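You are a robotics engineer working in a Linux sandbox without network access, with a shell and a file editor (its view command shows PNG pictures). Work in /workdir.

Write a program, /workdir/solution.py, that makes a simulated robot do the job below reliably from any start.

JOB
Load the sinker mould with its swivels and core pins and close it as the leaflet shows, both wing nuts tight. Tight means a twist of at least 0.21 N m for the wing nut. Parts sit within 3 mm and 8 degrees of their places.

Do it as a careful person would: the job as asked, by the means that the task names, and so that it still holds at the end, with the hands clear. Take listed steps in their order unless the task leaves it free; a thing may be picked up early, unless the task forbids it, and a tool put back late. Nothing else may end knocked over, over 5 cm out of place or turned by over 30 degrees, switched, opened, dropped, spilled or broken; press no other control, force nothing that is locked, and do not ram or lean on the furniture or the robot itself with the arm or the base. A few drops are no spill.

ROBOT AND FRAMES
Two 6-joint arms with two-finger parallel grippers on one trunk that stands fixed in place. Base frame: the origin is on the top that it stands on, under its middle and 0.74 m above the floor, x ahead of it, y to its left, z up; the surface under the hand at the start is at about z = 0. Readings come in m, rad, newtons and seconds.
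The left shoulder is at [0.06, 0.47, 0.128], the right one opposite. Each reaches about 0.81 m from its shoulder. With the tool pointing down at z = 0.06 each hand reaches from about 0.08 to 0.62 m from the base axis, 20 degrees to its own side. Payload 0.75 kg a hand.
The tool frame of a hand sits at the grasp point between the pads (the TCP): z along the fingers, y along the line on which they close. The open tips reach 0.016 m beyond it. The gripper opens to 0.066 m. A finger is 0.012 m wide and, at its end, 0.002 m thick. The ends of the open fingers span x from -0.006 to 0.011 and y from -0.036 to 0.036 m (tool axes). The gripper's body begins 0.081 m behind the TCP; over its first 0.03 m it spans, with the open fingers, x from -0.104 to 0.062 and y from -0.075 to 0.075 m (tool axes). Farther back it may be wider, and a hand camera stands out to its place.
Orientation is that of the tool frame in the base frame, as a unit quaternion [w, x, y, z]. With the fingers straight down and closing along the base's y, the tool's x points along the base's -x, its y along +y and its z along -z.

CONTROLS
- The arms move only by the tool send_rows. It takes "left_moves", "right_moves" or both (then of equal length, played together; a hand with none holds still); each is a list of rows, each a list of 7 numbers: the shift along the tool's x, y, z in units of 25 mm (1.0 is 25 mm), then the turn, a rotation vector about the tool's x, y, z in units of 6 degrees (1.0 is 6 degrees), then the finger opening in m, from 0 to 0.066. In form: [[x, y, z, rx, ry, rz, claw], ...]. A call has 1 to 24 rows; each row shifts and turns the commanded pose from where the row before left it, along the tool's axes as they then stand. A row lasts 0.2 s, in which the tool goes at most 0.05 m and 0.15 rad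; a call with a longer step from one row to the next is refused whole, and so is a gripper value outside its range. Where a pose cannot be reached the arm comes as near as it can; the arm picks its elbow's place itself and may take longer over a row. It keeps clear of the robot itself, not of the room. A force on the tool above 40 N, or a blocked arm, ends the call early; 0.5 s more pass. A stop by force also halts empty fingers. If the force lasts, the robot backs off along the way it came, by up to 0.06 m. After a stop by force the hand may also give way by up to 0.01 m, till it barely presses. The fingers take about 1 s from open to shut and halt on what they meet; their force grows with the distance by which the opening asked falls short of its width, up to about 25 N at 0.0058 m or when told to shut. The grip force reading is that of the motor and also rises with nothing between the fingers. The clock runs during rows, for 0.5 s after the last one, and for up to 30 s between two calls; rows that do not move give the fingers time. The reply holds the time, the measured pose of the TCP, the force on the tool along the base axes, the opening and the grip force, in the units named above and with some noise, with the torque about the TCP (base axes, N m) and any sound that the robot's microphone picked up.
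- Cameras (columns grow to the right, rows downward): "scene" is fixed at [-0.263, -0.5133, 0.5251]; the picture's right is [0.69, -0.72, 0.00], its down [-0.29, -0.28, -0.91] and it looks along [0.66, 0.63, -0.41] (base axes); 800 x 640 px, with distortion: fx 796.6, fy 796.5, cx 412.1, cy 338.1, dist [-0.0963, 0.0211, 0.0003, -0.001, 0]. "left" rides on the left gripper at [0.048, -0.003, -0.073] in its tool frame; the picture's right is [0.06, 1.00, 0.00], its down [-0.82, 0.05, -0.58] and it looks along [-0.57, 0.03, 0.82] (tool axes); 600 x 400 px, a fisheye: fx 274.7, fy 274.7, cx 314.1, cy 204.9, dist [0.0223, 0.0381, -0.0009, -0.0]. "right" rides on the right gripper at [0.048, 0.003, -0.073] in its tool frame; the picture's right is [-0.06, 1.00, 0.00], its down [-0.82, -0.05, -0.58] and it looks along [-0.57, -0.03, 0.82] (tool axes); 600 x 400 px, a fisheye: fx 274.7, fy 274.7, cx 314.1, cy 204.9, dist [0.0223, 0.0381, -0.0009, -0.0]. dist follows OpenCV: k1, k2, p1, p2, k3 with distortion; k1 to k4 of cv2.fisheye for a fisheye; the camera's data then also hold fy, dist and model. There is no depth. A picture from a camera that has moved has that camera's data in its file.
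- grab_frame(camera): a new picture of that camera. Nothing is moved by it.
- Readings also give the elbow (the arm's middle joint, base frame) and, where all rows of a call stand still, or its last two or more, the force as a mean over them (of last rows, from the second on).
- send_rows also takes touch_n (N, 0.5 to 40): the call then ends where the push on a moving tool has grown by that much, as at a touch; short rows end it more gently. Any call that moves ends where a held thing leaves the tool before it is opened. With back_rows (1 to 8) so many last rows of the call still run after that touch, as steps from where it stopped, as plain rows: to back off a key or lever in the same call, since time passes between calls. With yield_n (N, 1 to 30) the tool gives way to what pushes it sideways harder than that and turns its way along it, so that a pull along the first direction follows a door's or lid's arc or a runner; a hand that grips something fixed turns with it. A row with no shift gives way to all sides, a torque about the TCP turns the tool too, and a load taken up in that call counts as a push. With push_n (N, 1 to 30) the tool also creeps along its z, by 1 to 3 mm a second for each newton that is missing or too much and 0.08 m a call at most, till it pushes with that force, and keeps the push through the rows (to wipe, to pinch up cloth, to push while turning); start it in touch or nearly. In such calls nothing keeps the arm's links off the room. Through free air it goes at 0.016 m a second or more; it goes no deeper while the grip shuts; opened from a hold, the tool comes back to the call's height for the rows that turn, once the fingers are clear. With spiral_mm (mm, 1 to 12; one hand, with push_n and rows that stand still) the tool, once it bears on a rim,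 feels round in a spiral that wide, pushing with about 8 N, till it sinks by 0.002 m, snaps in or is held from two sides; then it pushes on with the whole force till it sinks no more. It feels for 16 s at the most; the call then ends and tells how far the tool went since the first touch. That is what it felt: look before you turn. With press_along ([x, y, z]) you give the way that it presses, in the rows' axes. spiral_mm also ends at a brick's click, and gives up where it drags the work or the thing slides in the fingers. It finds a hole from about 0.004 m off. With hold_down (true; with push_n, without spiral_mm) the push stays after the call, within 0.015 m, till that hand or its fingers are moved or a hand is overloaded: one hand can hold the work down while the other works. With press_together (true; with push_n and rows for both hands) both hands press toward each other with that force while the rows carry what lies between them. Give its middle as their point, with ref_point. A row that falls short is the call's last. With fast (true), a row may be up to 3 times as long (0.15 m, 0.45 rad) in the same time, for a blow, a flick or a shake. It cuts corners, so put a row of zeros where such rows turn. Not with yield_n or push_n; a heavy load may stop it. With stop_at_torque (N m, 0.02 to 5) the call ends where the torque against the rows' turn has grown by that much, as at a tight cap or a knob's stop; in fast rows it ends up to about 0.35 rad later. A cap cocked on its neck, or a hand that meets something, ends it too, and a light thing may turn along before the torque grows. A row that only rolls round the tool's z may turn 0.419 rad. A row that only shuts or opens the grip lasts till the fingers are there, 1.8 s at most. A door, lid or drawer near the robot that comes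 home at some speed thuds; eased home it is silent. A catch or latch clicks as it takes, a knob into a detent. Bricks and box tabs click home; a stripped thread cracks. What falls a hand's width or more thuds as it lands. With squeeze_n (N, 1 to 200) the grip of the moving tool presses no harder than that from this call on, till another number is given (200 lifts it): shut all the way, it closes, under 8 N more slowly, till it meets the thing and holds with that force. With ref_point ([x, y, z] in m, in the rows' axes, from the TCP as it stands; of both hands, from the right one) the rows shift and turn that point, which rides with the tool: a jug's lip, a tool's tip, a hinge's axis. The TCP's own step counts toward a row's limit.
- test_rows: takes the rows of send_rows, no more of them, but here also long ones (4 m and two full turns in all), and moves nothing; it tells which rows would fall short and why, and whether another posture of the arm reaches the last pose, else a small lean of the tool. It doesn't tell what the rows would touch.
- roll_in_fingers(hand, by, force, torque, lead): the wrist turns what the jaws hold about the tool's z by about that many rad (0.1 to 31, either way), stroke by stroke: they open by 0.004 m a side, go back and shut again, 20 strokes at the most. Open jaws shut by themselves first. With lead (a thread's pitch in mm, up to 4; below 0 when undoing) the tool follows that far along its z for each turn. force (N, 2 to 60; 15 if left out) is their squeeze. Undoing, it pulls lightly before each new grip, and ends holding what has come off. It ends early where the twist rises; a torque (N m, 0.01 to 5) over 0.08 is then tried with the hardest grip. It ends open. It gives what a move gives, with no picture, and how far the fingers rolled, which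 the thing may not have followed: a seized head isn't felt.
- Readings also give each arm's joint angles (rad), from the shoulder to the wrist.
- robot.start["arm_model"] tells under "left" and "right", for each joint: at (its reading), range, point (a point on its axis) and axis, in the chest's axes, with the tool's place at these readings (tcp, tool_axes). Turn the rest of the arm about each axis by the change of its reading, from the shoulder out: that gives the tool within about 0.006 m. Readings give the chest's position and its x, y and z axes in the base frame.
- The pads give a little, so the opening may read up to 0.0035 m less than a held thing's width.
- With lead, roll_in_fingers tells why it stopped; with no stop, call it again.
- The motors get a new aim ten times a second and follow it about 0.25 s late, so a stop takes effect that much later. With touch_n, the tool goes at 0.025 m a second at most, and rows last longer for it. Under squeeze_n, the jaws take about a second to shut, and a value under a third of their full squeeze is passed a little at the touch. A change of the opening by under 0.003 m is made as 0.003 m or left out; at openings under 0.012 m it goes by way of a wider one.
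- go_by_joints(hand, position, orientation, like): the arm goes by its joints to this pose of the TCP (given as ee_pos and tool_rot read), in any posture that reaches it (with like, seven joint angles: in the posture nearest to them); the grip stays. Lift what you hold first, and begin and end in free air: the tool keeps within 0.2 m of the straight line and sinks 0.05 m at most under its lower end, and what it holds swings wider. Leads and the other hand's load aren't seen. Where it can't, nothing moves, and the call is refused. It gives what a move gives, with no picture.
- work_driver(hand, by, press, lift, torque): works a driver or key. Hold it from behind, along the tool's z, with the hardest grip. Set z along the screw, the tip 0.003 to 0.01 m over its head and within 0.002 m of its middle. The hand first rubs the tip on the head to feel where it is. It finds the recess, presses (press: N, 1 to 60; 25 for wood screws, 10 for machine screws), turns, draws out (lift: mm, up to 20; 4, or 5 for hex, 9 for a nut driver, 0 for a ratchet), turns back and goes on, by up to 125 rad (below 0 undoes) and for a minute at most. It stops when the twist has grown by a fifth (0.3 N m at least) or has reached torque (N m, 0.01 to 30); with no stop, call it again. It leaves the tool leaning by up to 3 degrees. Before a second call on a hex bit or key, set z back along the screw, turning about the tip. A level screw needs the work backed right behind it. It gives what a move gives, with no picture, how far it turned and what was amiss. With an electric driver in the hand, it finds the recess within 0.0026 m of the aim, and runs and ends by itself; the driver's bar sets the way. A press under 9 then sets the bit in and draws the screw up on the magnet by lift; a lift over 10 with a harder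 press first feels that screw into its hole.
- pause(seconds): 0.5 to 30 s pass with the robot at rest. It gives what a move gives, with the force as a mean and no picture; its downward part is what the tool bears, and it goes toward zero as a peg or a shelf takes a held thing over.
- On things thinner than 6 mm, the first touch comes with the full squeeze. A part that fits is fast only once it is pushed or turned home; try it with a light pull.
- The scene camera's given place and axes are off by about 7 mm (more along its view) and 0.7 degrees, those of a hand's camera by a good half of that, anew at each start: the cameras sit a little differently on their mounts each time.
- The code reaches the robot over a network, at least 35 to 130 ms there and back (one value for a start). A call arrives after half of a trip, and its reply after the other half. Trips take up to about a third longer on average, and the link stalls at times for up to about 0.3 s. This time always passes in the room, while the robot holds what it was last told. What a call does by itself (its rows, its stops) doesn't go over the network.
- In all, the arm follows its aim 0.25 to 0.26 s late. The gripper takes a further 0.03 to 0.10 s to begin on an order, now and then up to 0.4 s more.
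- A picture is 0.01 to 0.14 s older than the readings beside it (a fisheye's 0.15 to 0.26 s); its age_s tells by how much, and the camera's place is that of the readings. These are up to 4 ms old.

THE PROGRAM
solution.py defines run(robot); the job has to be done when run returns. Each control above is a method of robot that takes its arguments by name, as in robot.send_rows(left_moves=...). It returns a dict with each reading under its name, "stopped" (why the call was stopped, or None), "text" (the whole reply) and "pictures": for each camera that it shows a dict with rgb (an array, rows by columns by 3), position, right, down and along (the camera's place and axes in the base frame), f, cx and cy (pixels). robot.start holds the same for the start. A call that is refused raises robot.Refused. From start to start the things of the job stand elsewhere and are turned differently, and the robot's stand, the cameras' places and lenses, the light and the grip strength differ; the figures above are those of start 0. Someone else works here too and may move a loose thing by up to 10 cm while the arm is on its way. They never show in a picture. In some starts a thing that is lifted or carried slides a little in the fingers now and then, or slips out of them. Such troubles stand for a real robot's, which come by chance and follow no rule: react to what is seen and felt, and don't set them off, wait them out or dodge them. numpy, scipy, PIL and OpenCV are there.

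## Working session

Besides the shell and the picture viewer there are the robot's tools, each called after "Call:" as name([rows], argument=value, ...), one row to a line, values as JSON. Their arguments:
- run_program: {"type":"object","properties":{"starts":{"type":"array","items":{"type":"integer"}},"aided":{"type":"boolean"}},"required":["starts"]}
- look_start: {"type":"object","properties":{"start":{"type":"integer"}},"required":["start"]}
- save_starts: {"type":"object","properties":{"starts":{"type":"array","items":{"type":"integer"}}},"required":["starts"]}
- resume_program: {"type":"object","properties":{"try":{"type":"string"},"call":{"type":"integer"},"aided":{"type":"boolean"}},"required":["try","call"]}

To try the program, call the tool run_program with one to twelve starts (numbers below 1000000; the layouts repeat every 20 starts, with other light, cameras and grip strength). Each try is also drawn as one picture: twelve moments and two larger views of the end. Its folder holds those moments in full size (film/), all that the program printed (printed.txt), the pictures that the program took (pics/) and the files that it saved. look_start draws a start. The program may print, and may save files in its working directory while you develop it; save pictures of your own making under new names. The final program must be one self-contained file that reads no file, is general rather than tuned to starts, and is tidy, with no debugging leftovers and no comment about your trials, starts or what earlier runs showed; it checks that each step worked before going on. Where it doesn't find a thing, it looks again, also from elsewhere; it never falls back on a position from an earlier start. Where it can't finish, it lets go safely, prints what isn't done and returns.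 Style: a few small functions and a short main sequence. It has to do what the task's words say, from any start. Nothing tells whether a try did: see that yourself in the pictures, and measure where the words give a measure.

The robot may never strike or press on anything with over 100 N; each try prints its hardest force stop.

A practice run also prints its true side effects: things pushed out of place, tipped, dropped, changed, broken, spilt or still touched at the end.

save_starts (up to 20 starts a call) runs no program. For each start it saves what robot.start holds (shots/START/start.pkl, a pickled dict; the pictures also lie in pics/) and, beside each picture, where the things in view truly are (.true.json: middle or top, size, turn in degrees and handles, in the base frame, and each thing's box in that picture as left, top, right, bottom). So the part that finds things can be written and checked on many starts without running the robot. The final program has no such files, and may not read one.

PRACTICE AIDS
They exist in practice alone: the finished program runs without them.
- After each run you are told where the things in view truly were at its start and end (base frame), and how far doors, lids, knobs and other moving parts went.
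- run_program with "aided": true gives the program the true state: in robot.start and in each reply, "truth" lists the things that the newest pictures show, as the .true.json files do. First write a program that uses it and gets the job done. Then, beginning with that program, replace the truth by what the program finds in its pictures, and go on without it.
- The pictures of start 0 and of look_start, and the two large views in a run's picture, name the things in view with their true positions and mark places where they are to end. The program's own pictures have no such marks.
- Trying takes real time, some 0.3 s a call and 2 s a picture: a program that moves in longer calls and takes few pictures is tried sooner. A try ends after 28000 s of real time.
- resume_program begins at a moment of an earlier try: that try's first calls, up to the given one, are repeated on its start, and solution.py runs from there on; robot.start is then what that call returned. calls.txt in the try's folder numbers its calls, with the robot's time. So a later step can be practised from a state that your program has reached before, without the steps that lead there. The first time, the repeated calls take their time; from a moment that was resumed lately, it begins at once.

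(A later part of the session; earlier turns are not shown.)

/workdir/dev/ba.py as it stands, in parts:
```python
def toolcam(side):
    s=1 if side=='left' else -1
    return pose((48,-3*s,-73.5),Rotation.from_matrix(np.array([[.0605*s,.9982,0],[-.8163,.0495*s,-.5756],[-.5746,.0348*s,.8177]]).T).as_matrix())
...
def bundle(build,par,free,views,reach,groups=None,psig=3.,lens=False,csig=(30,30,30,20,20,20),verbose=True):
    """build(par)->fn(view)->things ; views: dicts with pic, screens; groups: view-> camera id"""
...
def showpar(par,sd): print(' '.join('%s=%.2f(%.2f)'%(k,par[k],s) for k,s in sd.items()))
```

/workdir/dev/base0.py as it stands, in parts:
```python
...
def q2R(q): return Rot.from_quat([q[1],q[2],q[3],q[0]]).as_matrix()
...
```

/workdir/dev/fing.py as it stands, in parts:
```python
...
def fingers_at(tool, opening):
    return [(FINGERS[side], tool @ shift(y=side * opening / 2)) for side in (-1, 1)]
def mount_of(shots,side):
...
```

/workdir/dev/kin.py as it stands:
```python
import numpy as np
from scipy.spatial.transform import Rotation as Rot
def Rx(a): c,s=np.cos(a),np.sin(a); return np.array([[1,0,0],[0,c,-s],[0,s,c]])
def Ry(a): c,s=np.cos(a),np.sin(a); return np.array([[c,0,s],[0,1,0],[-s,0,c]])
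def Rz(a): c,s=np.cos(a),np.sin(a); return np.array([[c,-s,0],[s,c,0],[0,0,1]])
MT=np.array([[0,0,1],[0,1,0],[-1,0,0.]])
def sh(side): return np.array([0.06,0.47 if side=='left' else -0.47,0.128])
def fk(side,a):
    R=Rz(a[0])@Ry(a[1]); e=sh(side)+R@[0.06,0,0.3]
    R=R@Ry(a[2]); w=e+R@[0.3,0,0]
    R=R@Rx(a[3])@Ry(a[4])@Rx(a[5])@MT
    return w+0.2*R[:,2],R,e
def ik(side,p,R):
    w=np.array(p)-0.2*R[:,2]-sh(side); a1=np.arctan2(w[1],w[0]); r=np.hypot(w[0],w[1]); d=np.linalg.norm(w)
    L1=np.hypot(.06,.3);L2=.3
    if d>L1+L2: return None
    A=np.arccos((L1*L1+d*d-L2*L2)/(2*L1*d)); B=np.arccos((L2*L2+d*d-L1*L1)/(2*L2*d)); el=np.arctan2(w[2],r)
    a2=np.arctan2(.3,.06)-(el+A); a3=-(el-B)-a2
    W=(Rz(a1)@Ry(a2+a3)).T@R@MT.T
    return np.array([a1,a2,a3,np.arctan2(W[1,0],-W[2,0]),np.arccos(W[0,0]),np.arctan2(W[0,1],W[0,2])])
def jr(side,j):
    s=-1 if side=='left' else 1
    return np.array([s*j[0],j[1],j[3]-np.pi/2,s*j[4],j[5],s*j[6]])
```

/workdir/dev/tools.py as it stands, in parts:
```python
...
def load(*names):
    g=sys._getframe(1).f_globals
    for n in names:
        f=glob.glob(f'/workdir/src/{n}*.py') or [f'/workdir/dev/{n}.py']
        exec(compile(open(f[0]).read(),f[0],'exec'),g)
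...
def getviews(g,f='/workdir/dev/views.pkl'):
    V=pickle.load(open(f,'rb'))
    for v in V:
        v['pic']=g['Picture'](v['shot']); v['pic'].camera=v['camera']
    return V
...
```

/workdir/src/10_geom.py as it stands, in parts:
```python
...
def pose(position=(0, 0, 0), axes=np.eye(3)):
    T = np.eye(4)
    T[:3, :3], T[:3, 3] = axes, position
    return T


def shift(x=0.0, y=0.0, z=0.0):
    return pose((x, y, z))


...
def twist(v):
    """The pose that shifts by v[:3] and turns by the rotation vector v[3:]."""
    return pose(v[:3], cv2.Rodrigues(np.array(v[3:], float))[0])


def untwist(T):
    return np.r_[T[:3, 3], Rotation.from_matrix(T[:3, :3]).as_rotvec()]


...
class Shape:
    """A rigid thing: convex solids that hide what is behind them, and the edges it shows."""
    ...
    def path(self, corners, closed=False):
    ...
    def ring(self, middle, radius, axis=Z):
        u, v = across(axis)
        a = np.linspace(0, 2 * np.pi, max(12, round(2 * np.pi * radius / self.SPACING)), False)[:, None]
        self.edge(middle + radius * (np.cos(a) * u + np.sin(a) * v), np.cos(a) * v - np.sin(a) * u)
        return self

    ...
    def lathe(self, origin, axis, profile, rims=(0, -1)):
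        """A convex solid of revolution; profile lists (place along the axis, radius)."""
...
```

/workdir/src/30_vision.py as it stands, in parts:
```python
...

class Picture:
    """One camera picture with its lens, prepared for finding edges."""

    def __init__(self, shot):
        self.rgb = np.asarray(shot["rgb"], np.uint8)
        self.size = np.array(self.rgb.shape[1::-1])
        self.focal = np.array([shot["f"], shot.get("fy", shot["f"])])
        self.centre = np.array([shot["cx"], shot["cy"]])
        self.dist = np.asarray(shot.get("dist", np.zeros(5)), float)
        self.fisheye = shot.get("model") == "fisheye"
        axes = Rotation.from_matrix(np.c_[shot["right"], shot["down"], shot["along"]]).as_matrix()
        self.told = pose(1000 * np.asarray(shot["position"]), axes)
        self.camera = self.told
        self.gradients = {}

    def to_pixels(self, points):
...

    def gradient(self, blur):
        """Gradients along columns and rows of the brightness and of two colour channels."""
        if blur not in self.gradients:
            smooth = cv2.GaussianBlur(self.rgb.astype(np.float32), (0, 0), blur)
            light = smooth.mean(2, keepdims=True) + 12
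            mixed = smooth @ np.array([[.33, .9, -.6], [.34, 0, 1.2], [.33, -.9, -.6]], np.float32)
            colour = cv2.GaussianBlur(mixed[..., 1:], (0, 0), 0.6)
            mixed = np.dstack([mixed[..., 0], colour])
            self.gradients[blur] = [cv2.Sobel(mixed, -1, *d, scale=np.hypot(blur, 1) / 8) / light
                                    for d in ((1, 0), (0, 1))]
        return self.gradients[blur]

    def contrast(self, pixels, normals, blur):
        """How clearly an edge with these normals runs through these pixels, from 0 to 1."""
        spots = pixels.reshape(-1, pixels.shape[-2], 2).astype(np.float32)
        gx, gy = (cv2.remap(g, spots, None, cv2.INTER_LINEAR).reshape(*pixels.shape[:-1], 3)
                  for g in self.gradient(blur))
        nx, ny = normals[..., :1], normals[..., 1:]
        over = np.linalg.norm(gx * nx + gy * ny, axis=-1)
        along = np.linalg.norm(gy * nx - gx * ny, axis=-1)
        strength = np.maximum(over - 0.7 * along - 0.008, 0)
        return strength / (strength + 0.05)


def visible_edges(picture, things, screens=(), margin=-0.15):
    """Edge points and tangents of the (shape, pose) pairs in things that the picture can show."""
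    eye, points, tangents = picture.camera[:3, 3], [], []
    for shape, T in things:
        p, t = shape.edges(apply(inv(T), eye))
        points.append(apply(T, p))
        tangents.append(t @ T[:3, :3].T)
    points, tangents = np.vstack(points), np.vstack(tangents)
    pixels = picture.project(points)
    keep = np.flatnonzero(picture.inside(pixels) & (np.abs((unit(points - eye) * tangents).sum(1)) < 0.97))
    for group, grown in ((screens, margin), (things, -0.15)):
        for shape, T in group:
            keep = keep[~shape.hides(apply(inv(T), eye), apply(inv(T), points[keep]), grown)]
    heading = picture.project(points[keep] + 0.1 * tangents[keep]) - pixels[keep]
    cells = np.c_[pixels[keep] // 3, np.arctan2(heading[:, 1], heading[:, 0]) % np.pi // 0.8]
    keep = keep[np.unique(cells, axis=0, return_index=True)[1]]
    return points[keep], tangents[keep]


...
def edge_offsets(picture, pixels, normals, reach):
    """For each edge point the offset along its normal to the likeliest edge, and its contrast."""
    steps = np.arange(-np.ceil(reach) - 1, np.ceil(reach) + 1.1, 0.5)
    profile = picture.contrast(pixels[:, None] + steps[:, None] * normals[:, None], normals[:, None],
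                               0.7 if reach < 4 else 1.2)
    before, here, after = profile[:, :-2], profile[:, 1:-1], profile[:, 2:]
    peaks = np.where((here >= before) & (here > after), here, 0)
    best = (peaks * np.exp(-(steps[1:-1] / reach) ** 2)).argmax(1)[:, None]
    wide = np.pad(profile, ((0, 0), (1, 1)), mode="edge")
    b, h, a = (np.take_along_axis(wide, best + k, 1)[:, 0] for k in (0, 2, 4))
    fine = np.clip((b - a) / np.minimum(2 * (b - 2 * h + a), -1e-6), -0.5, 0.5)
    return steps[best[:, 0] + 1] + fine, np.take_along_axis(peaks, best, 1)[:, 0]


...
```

View /tmp/a.png

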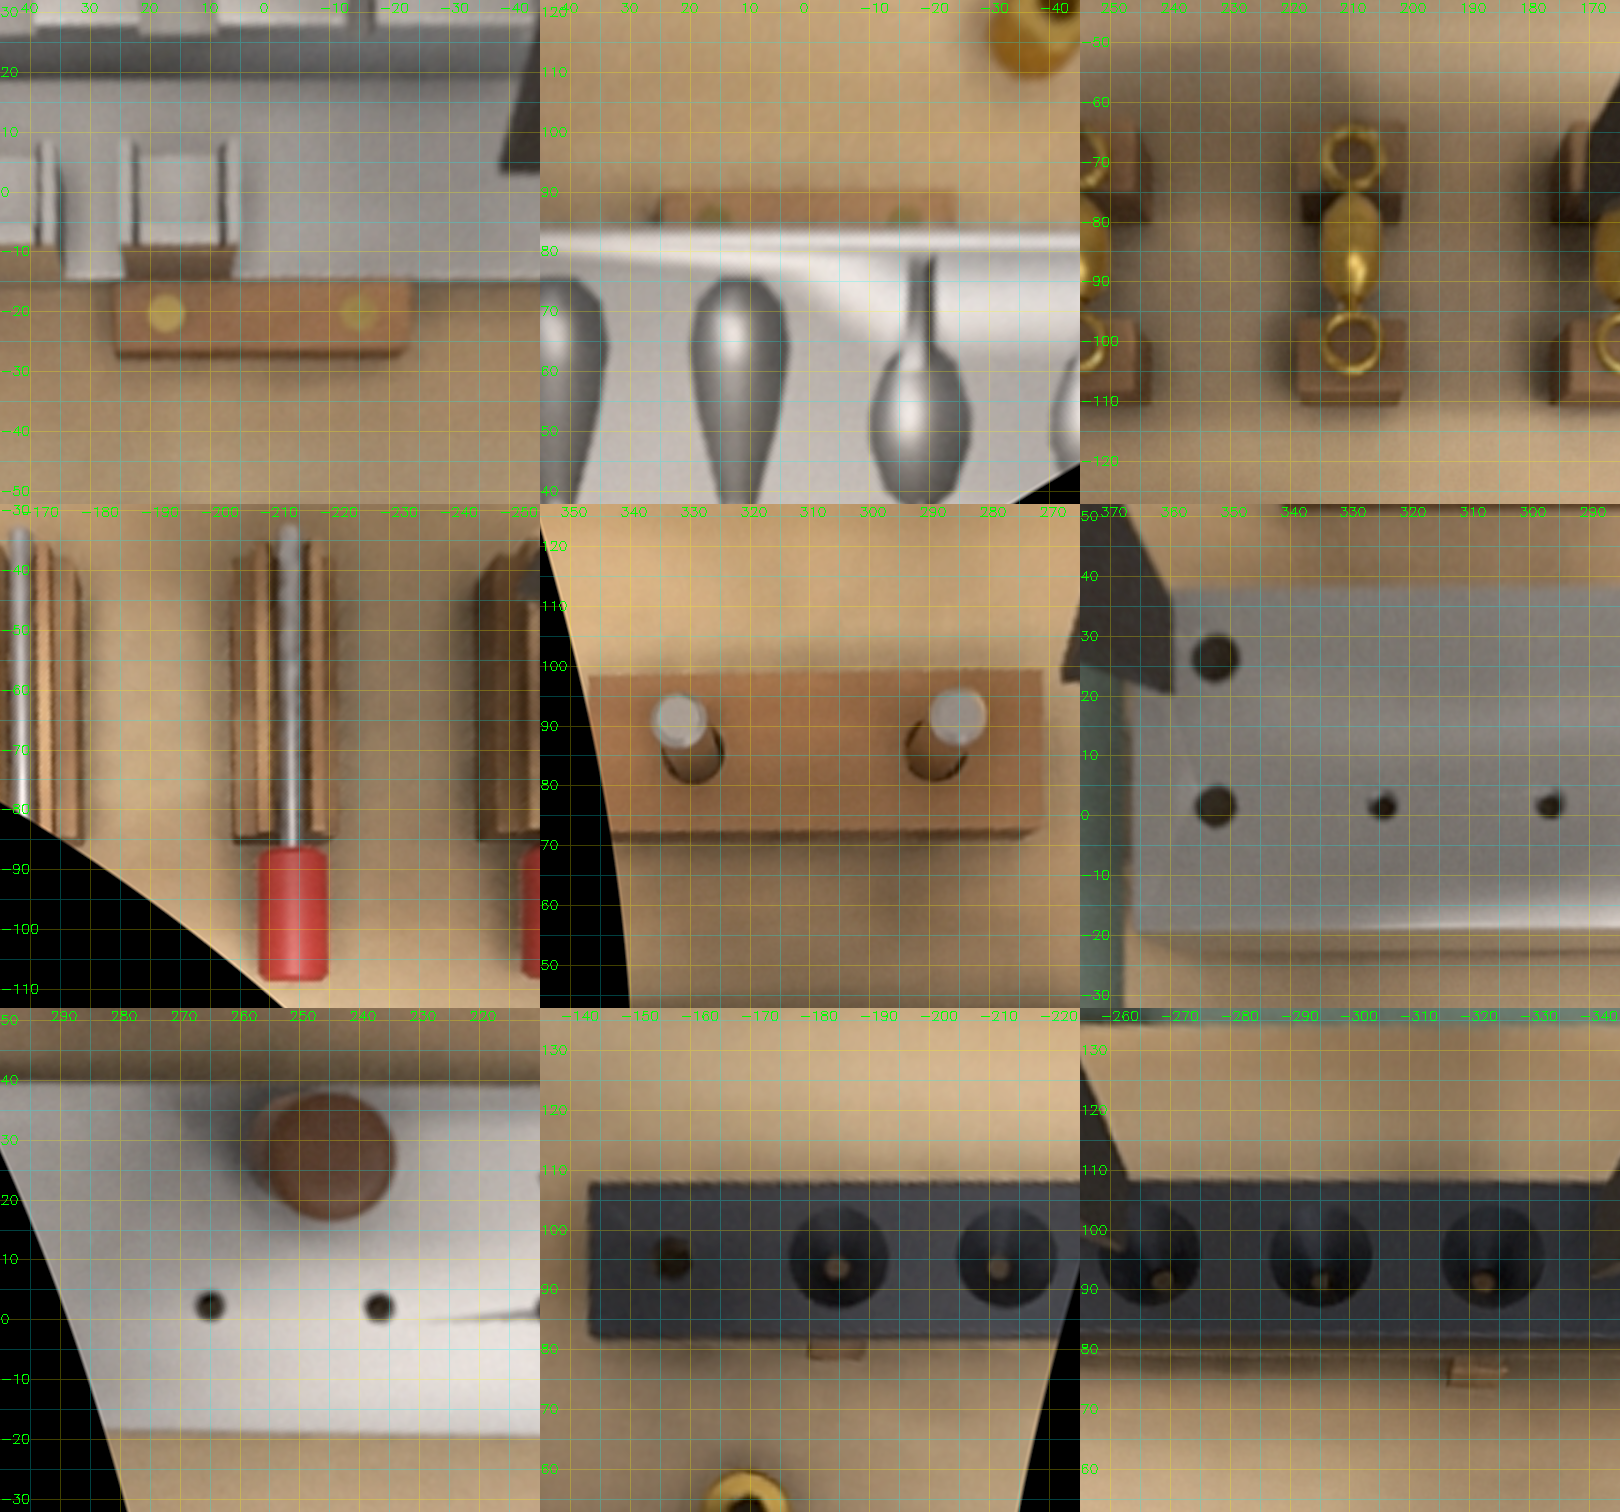

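```bash
cd /workdir; cat > dev/m1.py <<'E'
PAR=dict(bx=150,by=380,bz=18,
 lx0=21,lx1=79,ly=112,lz=36,ax=-13,az=22,sx=42,sy=98,sr=3,sz=80,dx=68,dy=98,dr=4.3,pitch=28,
 px0=-13,px1=2,pw=9.3,pw2=7,pz=37,pz2=34.5,plx=-10,plz=36,kw=6.3,kx=33,
 c0=3,c1=7.7,c1x=60,c2=5.5,c2x=69,c3x=71,c3=2.5,e0=35,e1=61,ec=48,er=8,em=5.5,gw=2.2,gx=75,
 sty0=113,sty1=123,stx0=8,stx1=58,stz=26,sd=15,sdr=3,fx0=-24,fx1=-14,fy=25,fz=26,rx0=80,rx1=90,
 rw=8.5,r0=10.5,r1=23,rz=29,
 cx0=-85,cx1=-37,cw=8,cz=28.5,cw1=2.8,cw2=5.3,cz2=32,
 dbx=13,dby=38,dbz=30,dhr=5,
 uz0=26,uz=42,ux0=-19,ux1=39,uy=112,usx=2,usr=3.5,udx=28,udr=4.3,upr=2.3,kr=9,kxx=28,kz=68,
 qx=13,qy=112,qz0=26,qz=34,qhr=3.5,qfr=8,qry=70,qrw=5,qrx=17,
 hx0=-109,hx1=-87,hr=6,pr=2,pe=-33,pinz=31,
 wr=4.4,wx=15.5,wrr=4.7,wb=8,wb1=4,wz=30,dwr=4,dwz=48)
def parts(p):
    globals().update({'_'+k:v for k,v in p.items()}); S={}
    b=Shape().box((-_bx,_bx),(-_by,_by),(0,_bz))
    for s in (-1,1):
        b.box((_stx0,_stx1),sorted((s*_sty0,s*_sty1)),(_bz,_stz))
        for t in (-1,1): b.ring(np.array(((_stx0+_stx1)/2+t*_sd,s*(_sty0+_sty1)/2,_stz)),_sdr)
        b.ring(np.array(((_fx0+_fx1)/2,s*_sd,_fz)),_sdr).ring(np.array(((_rx0+_rx1)/2,s*_sd,_fz)),_sdr)
    b.box((_fx0,_fx1),(-_fy,_fy),(_bz,_fz)).box((_rx0,_rx1),(-_fy,_fy),(_bz,_fz))
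    for y in (165,210,255):
        for s in (-1,1): b.box(sorted((-85+s*_r0,-85+s*_r1)),(y-_rw,y+_rw),(_bz,_rz))
        b.box((_cx0,_cx1),(-y-_cw,-y+_cw),(_bz,_cz))
        for s in (-1,1): b.box((_cx0,_cx1),sorted((-y+s*_cw1,-y+s*_cw2)),(_cz,_cz2),foot=False)
    b.box((85-_dbx,85+_dbx),(310-_dby,310+_dby),(_bz,_dbz))
    for y in (290,330): b.ring(np.array((85,y,_dbz)),_dhr)
    for s in (-1,1): b.box((95-_qrx,95+_qrx),(-255+s*_qry-_qrw,-255+s*_qry+_qrw),(_bz,_qz0))
    S['board']=b
    l=Shape().box((_lx0,_lx1),(-_ly,_ly),(_bz,_lz),foot=False).box((_ax,_lx0),(-_ly,_ly),(_bz,_az))
    for s in (-1,1):
        l.lathe((_sx,s*_sy,_lz),Z,[(0,_sr),(_sz-_lz,_sr)]).ring(np.array((_dx,s*_dy,_lz)),_dr)
    for k in (.5,1.5,2.5):
        y=k*_pitch
        l.box((_px0,_px1),(y-_pw2,y+_pw2),(_az,_pz2),foot=False)
        l.path([(_plx,y-_pw2,_plz),(_plx,y+_pw2,_plz)])
        for s in (-1,1):
            l.box((_px0,_px1),sorted((y+s*_pw2,y+s*_pw)),(_az,_pz))
            l.path([(x,y+s*w,_lz) for x,w in ((_lx0,_kw),(_kx,_kw),(_kx,_c0),(_c1x,_c1),(_c2x,_c2),(_c3x,_c3),(_c3x,0))])
            l.path([(x,-y+s*w,_lz) for x,w in ((_lx0,_gw),(_e0,_gw),(_e0+4,_em),(_ec,_er),(_e1-4,_em),(_e1,_gw),(_gx,_gw))])
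    S['lower']=l
    u=Shape().box((_ux0,_ux1),(255-_uy,255+_uy),(_uz0,_uz)).lathe((_kxx,255,_uz),Z,[(0,_kr),(_kz-_uz,_kr)])
    for s in (-1,1):
        u.ring(np.array((_usx,255+s*_sy,_uz)),_usr).ring(np.array((_udx,255+s*_dy,_uz)),_udr)
        for k in (.5,1.5,2.5): u.ring(np.array((_usx,255+s*k*_pitch,_uz)),_upr)
    S['upper']=u
    q=Shape().box((95-_qx,95+_qx),(-255-_qy,-255+_qy),(_qz0,_qz))
    for s in (-1,1):
        q.ring(np.array((95,-255+s*_sy,_qz)),_qhr)
        for k in (.5,1.5,2.5): q.ring(np.array((95,-255+s*k*_pitch,_qz)),_qfr)
    S['plate']=q
    o=Shape()
    for y in (165,210,255):
        o.lathe((0,-y,_pinz),X,[(_hx0,_hr),(_hx1,_hr)]).lathe((0,-y,_pinz),X,[(_hx1,_pr),(_pe,_pr)],rims=(-1,))
        o.lathe((-85,y,_wz),X,[(-_wb,2),(-_wb1,_wr),(_wb1,_wr),(_wb,2)],rims=())
        for s in (-1,1): o.ring(np.array((-85+s*_wx,y,_wz)),_wrr+.7).ring(np.array((-85+s*_wx,y,_wz)),_wrr-.7)
    for y in (290,330): o.lathe((85,y,0),Z,[(_dbz,_dwr),(_dwz,_dwr)],rims=(-1,))
    S['other']=o
    return S
def build(p):
    th=[(s,np.eye(4)) for s in parts(p).values()]
    return lambda v:th
E
cat > /tmp/g.py <<'E'
import sys; sys.path.insert(0,'/workdir/dev')
from tools import *
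load('10','30','ba','fing','m1'); G=globals(); V=getviews(G)
V=[v for i,v in enumerate(V) if v['share']>.55 and (i%2==0 or 'file' in v)]
par=dict(PAR)
def scr():
    for v in V: v['screens']=fingers_at(v['pic'].camera@inv(v['mount']),v['w'])
t=time.time()
for r in (4,3): scr(); bundle(build,par,[],V,r)
fixed={'bz','bx','by'}
for r in (4,3,2.5,2,1.5,1.5):
    scr(); sd=bundle(build,par,[k for k in par if k not in fixed],V,r,psig=1.)
print(time.time()-t); showpar(par,sd); pickle.dump(par,open('dev/par.pkl','wb'))
for v in V: v['camera']=v['pic'].camera
pickle.dump([{k:x for k,x in v.items() if k not in('pic','screens','res')} for v in V],open('dev/views2.pkl','wb'))
E
python3 /tmp/g.py
```

```text
reach 4 rms 1.14 share 0.58 
reach 3 rms 0.89 share 0.67 
reach 4 rms 1.06 share 0.64 
reach 3 rms 0.75 share 0.77 
reach 2.5 rms 0.62 share 0.80 
reach 2 rms 0.52 share 0.82 
reach 1.5 rms 0.43 share 0.83 
reach 1.5 rms 0.42 share 0.83 
101.28471803665161
lx0=20.71(0.02) lx1=78.56(0.03) ly=112.02(0.02) lz=37.63(0.02) ax=-13.02(0.02) az=23.36(0.03) sx=42.12(0.03) sy=98.01(0.02) sr=2.73(0.02) sz=78.94(0.07) dx=66.94(0.05) dy=97.99(0.03) dr=4.18(0.03) pitch=28.03(0.01) px0=-12.66(0.04) px1=2.60(0.04) pw=8.63(0.02) pw2=8.10(0.03) pz=37.72(0.04) pz2=33.90(0.06) plx=-9.71(0.06) plz=34.75(0.10) kw=6.19(0.03) kx=33.54(0.06) c0=2.42(0.04) c1=7.95(0.04) c1x=58.56(0.21) c2=6.70(0.08) c2x=67.27(0.15) c3x=71.29(0.06) c3=2.79(0.14) e0=35.21(0.07) e1=61.77(0.08) ec=47.86(0.15) er=8.26(0.05) em=5.75(0.05) gw=2.05(0.02) gx=75.01(1.00) sty0=112.72(0.03) sty1=124.30(0.02) stx0=8.32(0.04) stx1=58.17(0.06) stz=25.22(0.03) sd=15.99(0.03) sdr=2.90(0.02) fx0=-25.27(0.03) fx1=-13.66(0.04) fy=24.80(0.03) fz=25.21(0.04) rx0=79.71(0.22) rx1=91.60(0.06) rw=8.85(0.02) r0=10.67(0.02) r1=22.42(0.02) rz=28.07(0.05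) cx0=-84.08(0.04) cx1=-36.06(0.04) cw=8.22(0.02) cz=27.30(0.04) cw1=1.94(0.01) cw2=4.38(0.02) cz2=31.67(0.03) dbx=13.01(0.02) dby=37.44(0.03) dbz=29.59(0.04) dhr=5.03(0.04) uz0=25.91(0.05) uz=39.32(0.03) ux0=-18.90(0.02) ux1=38.87(0.03) uy=111.87(0.02) usx=1.76(0.03) usr=3.07(0.03) udx=27.02(0.05) udr=3.77(0.03) upr=1.65(0.02) kr=8.52(0.02) kxx=27.93(0.04) kz=66.13(0.07) qx=12.87(0.02) qy=111.54(0.04) qz0=27.15(0.05) qz=33.09(0.03) qhr=3.02(0.05) qfr=7.84(0.02) qry=69.96(0.06) qrw=4.69(0.06) qrx=14.29(0.06) hx0=-108.56(0.05) hx1=-87.26(0.05) hr=5.53(0.02) pr=1.86(0.03) pe=-33.29(0.06) pinz=31.07(0.04) wr=4.82(0.03) wx=15.11(0.03) wrr=4.54(0.02) wb=8.19(0.13) wb1=4.45(0.14) wz=29.77(0.05) dwr=3.99(0.03) dwz=46.58(0.06)
```

```bash
cd /workdir; python3 - <<'E'
s=open('src/30_vision.py').read()
a=s.index('    def gradient(self, blur):'); b=s.index('def visible_edges')
s=s[:a]+'''    def gradient(self, blur):
        """Gradients along columns and rows of the brightness and of two colour channels."""
        if blur not in self.gradients:
            mixed = cv2.GaussianBlur(self.rgb.astype(np.float32) @ CHANNELS, (0, 0), blur)
            mixed[..., 1:] = cv2.GaussianBlur(mixed[..., 1:], (0, 0), 0.6)
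            self.gradients[blur] = [cv2.Sobel(mixed, -1, *d, scale=np.hypot(blur, 1) / 8) for d in ((1, 0), (0, 1))]
        return self.gradients[blur]

    def contrast(self, pixels, normals, blur, lit_at=None):
        """How clearly an edge with these normals runs through these pixels, from 0 to 1."""
        gx, gy = (sample(g, pixels) for g in self.gradient(blur))
        nx, ny = normals[..., :1], normals[..., 1:]
        over = np.linalg.norm(gx * nx + gy * ny, axis=-1)
        along = np.linalg.norm(gy * nx - gx * ny, axis=-1)
        light = sample(self.light, pixels if lit_at is None else lit_at)
        strength = np.maximum((over - 0.7 * along) / light - 0.008, 0)
        return strength / (strength + 0.05)


def sample(image, pixels):
    spots = pixels.reshape(-1, pixels.shape[-2], 2).astype(np.float32)
    values = cv2.remap(image, spots, None, cv2.INTER_LINEAR, borderMode=cv2.BORDER_REPLICATE)
    return values.reshape(pixels.shape[:-1] + image.shape[2:])


'''+s[b:]
s=s.replace('''        self.gradients = {}
''','''        self.light = cv2.GaussianBlur(self.rgb.mean(2, dtype=np.float32), (0, 0), 3) + 12
        self.gradients = {}
''').replace('''class Picture:''','''CHANNELS = np.array([[0.33, 0.9, -0.6], [0.34, 0, 1.2], [0.33, -0.9, -0.6]], np.float32)


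class Picture:''').replace("0.7 if reach < 4 else 1.2)","0.7 if reach < 4 else 1.2, pixels[:, None])")
open('src/30_vision.py','w').write(s)
E
cat > /tmp/g.py <<'E'
import sys; sys.path.insert(0,'/workdir/dev')
from tools import *
load('10','30','ba','fing','m1'); G=globals(); V=getviews(G,'dev/views2.pkl'); gam=float(sys.argv[1])
for v in V:
    p=v['pic']; p.rgb=(p.rgb/128.)**gam*128/gam
par=pickle.load(open('dev/par.pkl','rb'))
par.update(pw=9.3,pw2=7.2)
def scr():
    for v in V: v['screens']=fingers_at(v['pic'].camera@inv(v['mount']),v['w'])
fixed={'bz','bx','by'}
for r in (2.5,2,1.5,1.5):
    scr(); sd=bundle(build,par,[k for k in par if k not in fixed],V,r,psig=1.,lens=len(sys.argv)>2,verbose=r<2)
print(gam,' '.join('%s=%.2f'%(k,par[k]) for k in sd)); pickle.dump(par,open(f'dev/par{gam}.pkl','wb'))
E
python3 /tmp/g.py 1 > /tmp/o1 & python3 /tmp/g.py 2.2 > /tmp/o2; wait; cat /tmp/o1 /tmp/o2;  python3 /tmp/g.py 1.01 l | cut -c1-400
```

```text
reach 1.5 rms 0.40 share 0.84 
reach 1.5 rms 0.40 share 0.84 
1.0 lx0=20.62 lx1=78.37 ly=111.85 lz=38.24 ax=-12.94 az=23.72 sx=42.02 sy=98.01 sr=2.86 sz=79.34 dx=66.79 dy=97.97 dr=4.47 pitch=28.03 px0=-12.78 px1=2.62 pw=8.82 pw2=7.72 pz=38.60 pz2=34.37 plx=-9.84 plz=35.20 kw=6.25 kx=33.48 c0=2.53 c1=8.06 c1x=58.04 c2=6.94 c2x=67.08 c3x=71.36 c3=2.87 e0=34.95 e1=61.73 ec=47.71 er=8.42 em=5.91 gw=2.24 gx=75.02 sty0=112.91 sty1=124.24 stx0=8.27 stx1=57.95 stz=25.95 sd=16.01 sdr=2.87 fx0=-25.34 fx1=-13.86 fy=24.73 fz=25.89 rx0=79.73 rx1=91.55 rw=8.84 r0=10.67 r1=22.46 rz=28.74 cx0=-84.10 cx1=-35.99 cw=8.29 cz=27.96 cw1=1.54 cw2=4.39 cz2=32.24 dbx=12.97 dby=37.53 dbz=30.23 dhr=5.30 uz0=26.47 uz=39.81 ux0=-18.81 ux1=38.81 uy=111.76 usx=1.76 usr=3.43 udx=26.96 udr=4.13 upr=2.12 kr=8.66 kxx=27.90 kz=66.70 qx=13.11 qy=111.85 qz0=27.58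 qz=33.86 qhr=3.34 qfr=8.18 qry=70.01 qrw=4.63 qrx=14.07 hx0=-108.86 hx1=-87.49 hr=5.67 pr=1.61 pe=-33.23 pinz=31.37 wr=4.85 wx=15.04 wrr=4.48 wb=8.11 wb1=4.47 wz=30.41 dwr=3.97 dwz=47.15
reach 1.5 rms 0.40 share 0.81 
reach 1.5 rms 0.40 share 0.81 
2.2 lx0=20.55 lx1=78.32 ly=111.78 lz=38.64 ax=-12.94 az=23.99 sx=41.95 sy=98.01 sr=2.94 sz=79.71 dx=66.73 dy=97.96 dr=4.61 pitch=28.03 px0=-12.86 px1=2.65 pw=8.84 pw2=7.71 pz=39.06 pz2=34.67 plx=-9.88 plz=35.58 kw=6.27 kx=33.43 c0=2.58 c1=8.13 c1x=57.90 c2=7.03 c2x=67.03 c3x=71.43 c3=2.87 e0=34.79 e1=61.80 ec=47.61 er=8.52 em=5.95 gw=2.33 gx=75.02 sty0=113.04 sty1=124.20 stx0=8.21 stx1=57.84 stz=26.39 sd=16.02 sdr=2.83 fx0=-25.41 fx1=-14.04 fy=24.68 fz=26.36 rx0=80.24 rx1=91.45 rw=8.83 r0=10.73 r1=22.48 rz=29.19 cx0=-84.17 cx1=-35.94 cw=8.24 cz=28.32 cw1=1.48 cw2=4.45 cz2=32.60 dbx=12.95 dby=37.57 dbz=30.61 dhr=5.42 uz0=26.88 uz=40.18 ux0=-18.77 ux1=38.78 uy=111.67 usx=1.79 usr=3.62 udx=26.90 udr=4.31 upr=2.42 kr=8.84 kxx=27.92 kz=67.09 qx=13.24 qy=112.04 qz0=27.89 qz=34.31 qhr=3.52 qfr=8.31 qry=70.00 qrw=4.47 qrx=14.14 hx0=-109.06 hx1=-87.83 hr=5.81 pr=1.49 pe=-33.21 pinz=31.70 wr=4.98 wx=15.00 wrr=4.44 wb=8.07 wb1=4.39 wz=30.79 dwr=4.02 dwz=47.53
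reach 1.5 rms 0.40 share 0.84 (array([274.4, 274.4]), array([313.28, 204.34]))
reach 1.5 rms 0.40 share 0.84 (array([274.37, 274.37]), array([313.3 , 204.32]))
1.01 lx0=20.61 lx1=78.38 ly=111.86 lz=38.16 ax=-12.96 az=23.65 sx=42.01 sy=98.00 sr=2.86 sz=79.24 dx=66.79 dy=97.97 dr=4.47 pitch=28.03 px0=-12.79 px1=2.60 pw=8.83 pw2=7.71 pz=38.52 pz2=34.30 plx=-9.87 plz=35.15 kw=6.25 kx=33.47 c0=2.52 c1=8.06 c1x=58.01 c2=6.95 c2x=67.08 c3x=71.37 c3=2.86 e0=34.94 e1=61.73 ec=47.72 er=8.42 em=5.91 gw=2.24 gx=75.02 sty0=112.92 sty1=124.26 stx0=8.25 stx1=57.95 stz=
```

```bash
cd /workdir; sed -i 's/self.centre = np.array(\[shot\["cx"\], shot\["cy"\]\])/self.centre = np.array([shot["cx"], shot["cy"]]) - 0.5/' src/30_vision.py; cat > /tmp/g.py <<'E'
import sys; sys.path.insert(0,'/workdir/dev')
from tools import *
load('10','30','ba','fing','m1'); G=globals(); V=[v for v in getviews(G,'dev/views.pkl') if v['reading']]
import kin
par=pickle.load(open('dev/par1.0.pkl','rb'))
for st in (14,0,13):
    log,tr=pickle.load(open(f'runs/007_start{st}/log.pkl','rb'))
    for side in ('left','right'):
        mount,sh=mount_of([(l[5],l[4][side+'_opening']*1e3) for l in log if l[1]=='finger' and l[0]==side][:5],side)
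        for v in V:
            if v['st']==st and v['side']==side: v['mount']=mount
for r in (4,3,2,1.5,1.5):
    for v in V: v['screens']=fingers_at(v['pic'].camera@inv(v['mount']),v['w'])
    bundle(build,par,[],V,r)
out=[]
for v in V:
    T=shift(360,v['yb'])@v['pic'].camera@inv(v['mount']); R=v['pic'].told@inv(toolcam(v['side'])); cp,cR,r=v['reading']
    from base0 import q2R
    R2=pose(np.array(r[v['side']+'_ee_pos'])*1e3,q2R(r[v['side']+'_tool_rot']))
    out.append(dict(st=st,key=(v['st'],v['side']),true=T,read=R,read2=R2,cmd=pose(cp*1e3,cR),share=v['share'],r=r))
    v['camera']=v['pic'].camera
pickle.dump(out,open('dev/armdata.pkl','wb'))
pickle.dump([{k:x for k,x in v.items() if k not in('pic','screens','res')} for v in V],open('dev/views3.pkl','wb'))
E
python3 /tmp/g.py; cat > /tmp/h.py <<'E'
import sys; sys.path.insert(0,'/workdir/dev')
from tools import *
load('10','30'); import kin
from scipy.optimize import least_squares
D=pickle.load(open('dev/armdata.pkl','rb'))
ik=lambda s,T:kin.ik(s,T[:3,3]/1e3,T[:3,:3])
def fk(s,a): p,R,_=kin.fk(s,a); return pose(p*1e3,R)
for side in ('left','right'):
    d=np.array([untwist(inv(o['read2'])@o['read']) for o in D if o['key'][1]==side]); print('told-vs-reading',d.mean(0)*[1,1,1,1e3,1e3,1e3],d.std(0)*[1,1,1,1e3,1e3,1e3])
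def grav(s,a):
    p,R,e=kin.fk(s,a); w=p-.2*R[:,2]; u=np.array([np.cos(a[0]),np.sin(a[0]),0]); S=kin.sh(s); g=w+.1*R[:,2]
    f=kin.Rz(a[0])@kin.Ry(a[1]+a[2]); ax5=f@kin.Rx(a[3])@Y
    return np.array([0,(.4*(e-S)+.7*((e+w)/2-S)+.9*(g-S))@u,(.7*((w-e)/2)+.9*(g-e))@u,np.cross(g-w,-.9*Z)@f[:,0],np.cross(g-w,-.9*Z)@ax5,0])
for key in sorted({o['key'] for o in D}):
    O=[o for o in D if o['key']==key and o['share']>.7]; s=key[1]; Q=np.array([ik(s,o['read']) for o in O]); C=np.array([ik(s,o['cmd']) for o in O]); Gv=np.array([grav(s,q) for q in Q])
    def res(x,mode):
        r=[]
        for o,q,g,c in zip(O,Q,Gv,C):
            dq=x[:6]*1e-3
            if mode>=1: dq=dq+x[6:12]*1e-3*g
            if mode>=2: dq=dq+x[21:27]*1e-3*(q-Q.mean(0))
            T=fk(s,q+dq)
            if mode>=3: T=twist(x[12:18]*[1,1,1,1e-3,1e-3,0])@T@shift(*x[18:21])
            e=untwist(inv(T)@o['true']); r+=list(e*[1,1,1,150,150,150])
        return np.r_[r,x*np.r_[[1e-4]*12,[.01]*9,[.001]*6]]
    for mode in (0,1,2,3):
        r=least_squares(res,np.zeros(27),args=(mode,),loss='soft_l1'); e=r.fun[:-27].reshape(-1,6)
        print(key,len(O),mode,'res',(1.48*np.median(abs(e),0))*[1,1,1,.382,.382,.382],np.round(r.x[:6]),np.round(r.x[7:11]) if mode else '',np.round(r.x[21:]) if mode>1 else '',np.round(r.x[12:21],1) if mode>2 else '')
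    print('   sag',[np.round(np.polyfit(Gv[:,j],(Q-C)[:,j]*1e3,1),1) for j in (1,2,3,4)],np.round((Q-C).std(0)*1e3,1),np.round((Q-C).mean(0)*1e3,1))
E
python3 /tmp/h.py
```

```text
reach 4 rms 1.14 share 0.59 
reach 3 rms 0.70 share 0.78 
reach 2 rms 0.50 share 0.82 
reach 1.5 rms 0.41 share 0.83 
reach 1.5 rms 0.40 share 0.83 
told-vs-reading [-0.11  0.04  0.04 -0.38  1.05  1.43] [0.69 0.76 0.28 0.96 0.94 0.98]
told-vs-reading [-0.32 -0.1  -0.41 -0.55  0.42 -0.02] [0.38 0.31 0.27 0.76 1.02 1.08]
(0, 'left') 33 0 res [1.5  1.8  1.59 0.25 0.15 0.12] [ 10. -22.  27. -50. -41.  -4.]   
(0, 'left') 33 1 res [1.31 1.73 0.43 0.27 0.2  0.12] [ 10. -32.  46. -50. -41.  -4.] [ 19. -48. -49. -21.]  
(0, 'left') 33 2 res [0.54 0.48 0.54 0.3  0.18 0.31] [ 12. -36.  48. -52. -42.  -2.] [  27.  -54. -336.   37.] [ 16.  -8.  -4. -16.   2.   3.] 
(0, 'left') 33 3 res [0.19 0.2  0.15 0.16 0.09 0.08] [ 14.   6. -19. -50. -27.  -0.] [  -6.   29.   28. -119.] [-2.  3.  0.  0. -7.  0.] [-7.8  3.2  0.2 -3.5 -0.9  0.   0.5 -0.1  1.2]
   sag [array([-11.5,  20.8]), array([-16.1,  11.3]), array([247.6,   2. ]), array([121.6,   0.9])] [5.4 7.3 7.7 3.8 3.6 6.8] [-2.4 15.   5.4  1.5  2.9 -2.3]
(0, 'right') 30 0 res [1.48 1.72 1.17 0.3  0.29 0.17] [  7. -18.  32.  20. -51. -42.]   
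(0, 'right') 30 1 res [1.12 1.15 0.65 0.28 0.28 0.16] [  7. -31.  11.  20. -52. -42.] [  14.   66.   60. -144.]  
(0, 'right') 30 2 res [1.22 1.04 0.94 0.34 0.21 0.18] [  6. -15.  33.  21. -53. -42.] [ -13.   21.   79. -232.] [  0.   2. -15.  -0. -16.  -0.] 
(0, 'right') 30 3 res [0.29 0.27 0.19 0.1  0.09 0.07] [-11.   9.  -8.  28. -39. -60.] [ -8.   7. -50. -41.] [-1.  3.  1.  0.  1. -0.] [-9.8 -2.5 -3.7 -4.5 -3.9  0.   0.6  0.3 -0.9]
   sag [array([-9.6, 23.6]), array([ 69.1, -18.9]), array([337. ,  -0.1]), array([160.1,   0.7])] [3.3 8.8 8.1 4.1 4.2 5.5] [-0.4 16.9  7.1 -0.4  3.  -1.4]
(13, 'left') 31 0 res [0.47 0.63 1.17 0.17 0.24 0.11] [-17.  -6.  18.  24. -37.  45.]   
(13, 'left') 31 1 res [0.41 0.53 0.83 0.17 0.25 0.11] [-17. -14.   9.  23. -37.  46.] [  12.   26.  -16. -109.]  
(13, 'left') 31 2 res [0.47 0.5  0.78 0.18 0.25 0.12] [-17. -27.  18.  24. -37.  46.] [ 31.   2. 246. -96.] [  1. -11.  -1.  21.  -1.  -0.] 
(13, 'left') 31 3 res [0.19 0.13 0.15 0.1  0.06 0.05] [ -5.  19. -25.  16. -26.  58.] [ -16.   52.  231. -110.] [-2. 11.  4. 20. -0. -0.] [-4.5  0.9 -3.3  2.5 -6.9  0.   0.5  0.  -0.1]
   sag [array([-39.2,  44. ]), array([176.8, -55.7]), array([236.1,   1.2]), array([124.4,   0.2])] [4.6 9.9 7.7 3.5 3.6 6.3] [-1.5 17.3 10.2  0.9  1.4  0.8]
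(13, 'right') 33 0 res [1.13 0.91 1.03 0.14 0.18 0.11] [ 22.  -1.   9. -46. -16.  26.]   
(13, 'right') 33 1 res [0.99 1.   0.6  0.15 0.13 0.1 ] [ 22.  -6.  19. -46. -16.  26.] [  8. -26. -18.  -3.]  
(13, 'right') 33 2 res [0.59 0.71 0.64 0.16 0.12 0.15] [ 23. -17.  14. -47. -15.  27.] [  29.  -14. -784.  -40.] [ -4.  -8.   5. -61.   1.  -1.] 
(13, 'right') 33 3 res [0.24 0.3  0.26 0.13 0.08 0.08] [ 14.  -1.  11. -39. -12.  16.] [  5. -19.  58. -59.] [-2. -6. -1.  8. -2. -0.] [-1.2  0.7 -4.5 -5.8 -4.5 -0.   0.6  0.3 -0.7]
   sag [array([-1.9, 20. ]), array([-311.1,  117.7]), array([157.2,  -0.2]), array([215.1,  -0.7])] [33.  25.6 29.3  4.7  5.6 32.3] [ 5.2 19.   2.5 -0.3  1.6  6.4]
(14, 'left') 30 0 res [0.26 0.58 0.97 0.1  0.15 0.05] [  4.  10. -11.  -1.  20.  42.]   
(14, 'left') 30 1 res [0.33 0.5  0.23 0.12 0.12 0.05] [  4.  19. -22.  -1.  20.  42.] [-13.  28. -50. -34.]  
(14, 'left') 30 2 res [0.31 0.33 0.2  0.12 0.13 0.06] [  3.  16. -20.   0.  19.  41.] [ -7.  21. 349.  65.] [-5. -1.  3. 28.  8. -1.] 
(14, 'left') 30 3 res [0.22 0.18 0.18 0.11 0.12 0.03] [ 0. -6.  2.  1. 23. 38.] [  9. -17.  80.  -6.] [-0. -6. -0.  8.  1. -0.] [ 2.9 -1.  -2.6  1.3  2.1 -0.   0.4 -0.1 -0.4]
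   sag [array([-13. ,  22.3]), array([ 86.8, -21.6]), array([120.1,  -0.8]), array([97.1, -0. ])] [3.2 9.6 8.7 3.2 3.4 6.4] [ 3.2 14.7 10.8 -1.   1.5  4.7]
(14, 'right') 30 0 res [1.37 0.96 0.93 0.18 0.17 0.17] [ 12. -16.  27.  10. -51.  48.]   
(14, 'right') 30 1 res [0.93 0.94 0.42 0.18 0.34 0.18] [ 12. -25.  23.  11. -51.  48.] [  13.   17. -106. -203.]  
(14, 'right') 30 2 res [1.03 0.97 0.59 0.18 0.34 0.15] [ 12. -32.  43.  10. -52.  48.] [  22.  -36.   91. -168.] [  1. -12.  -8.  17.  -5.  -2.] 
(14, 'right') 30 3 res [0.28 0.15 0.22 0.1  0.12 0.08] [ -6.   6. -17.  12. -39.  30.] [-17.  31. 174. -71.] [-1.  6. -0. 18.  1. -1.] [-10.2  -0.5  -5.   -6.2   3.9   0.    0.5   0.2  -0.8]
   sag [array([-31.1,  34.3]), array([ 87.9, -22.7]), array([121.1,   0.1]), array([169.2,   1.2])] [4.2 9.1 9.9 2.9 4.2 6.6] [-1.5 14.4  9.7  0.5  2.5 -0.4]
```

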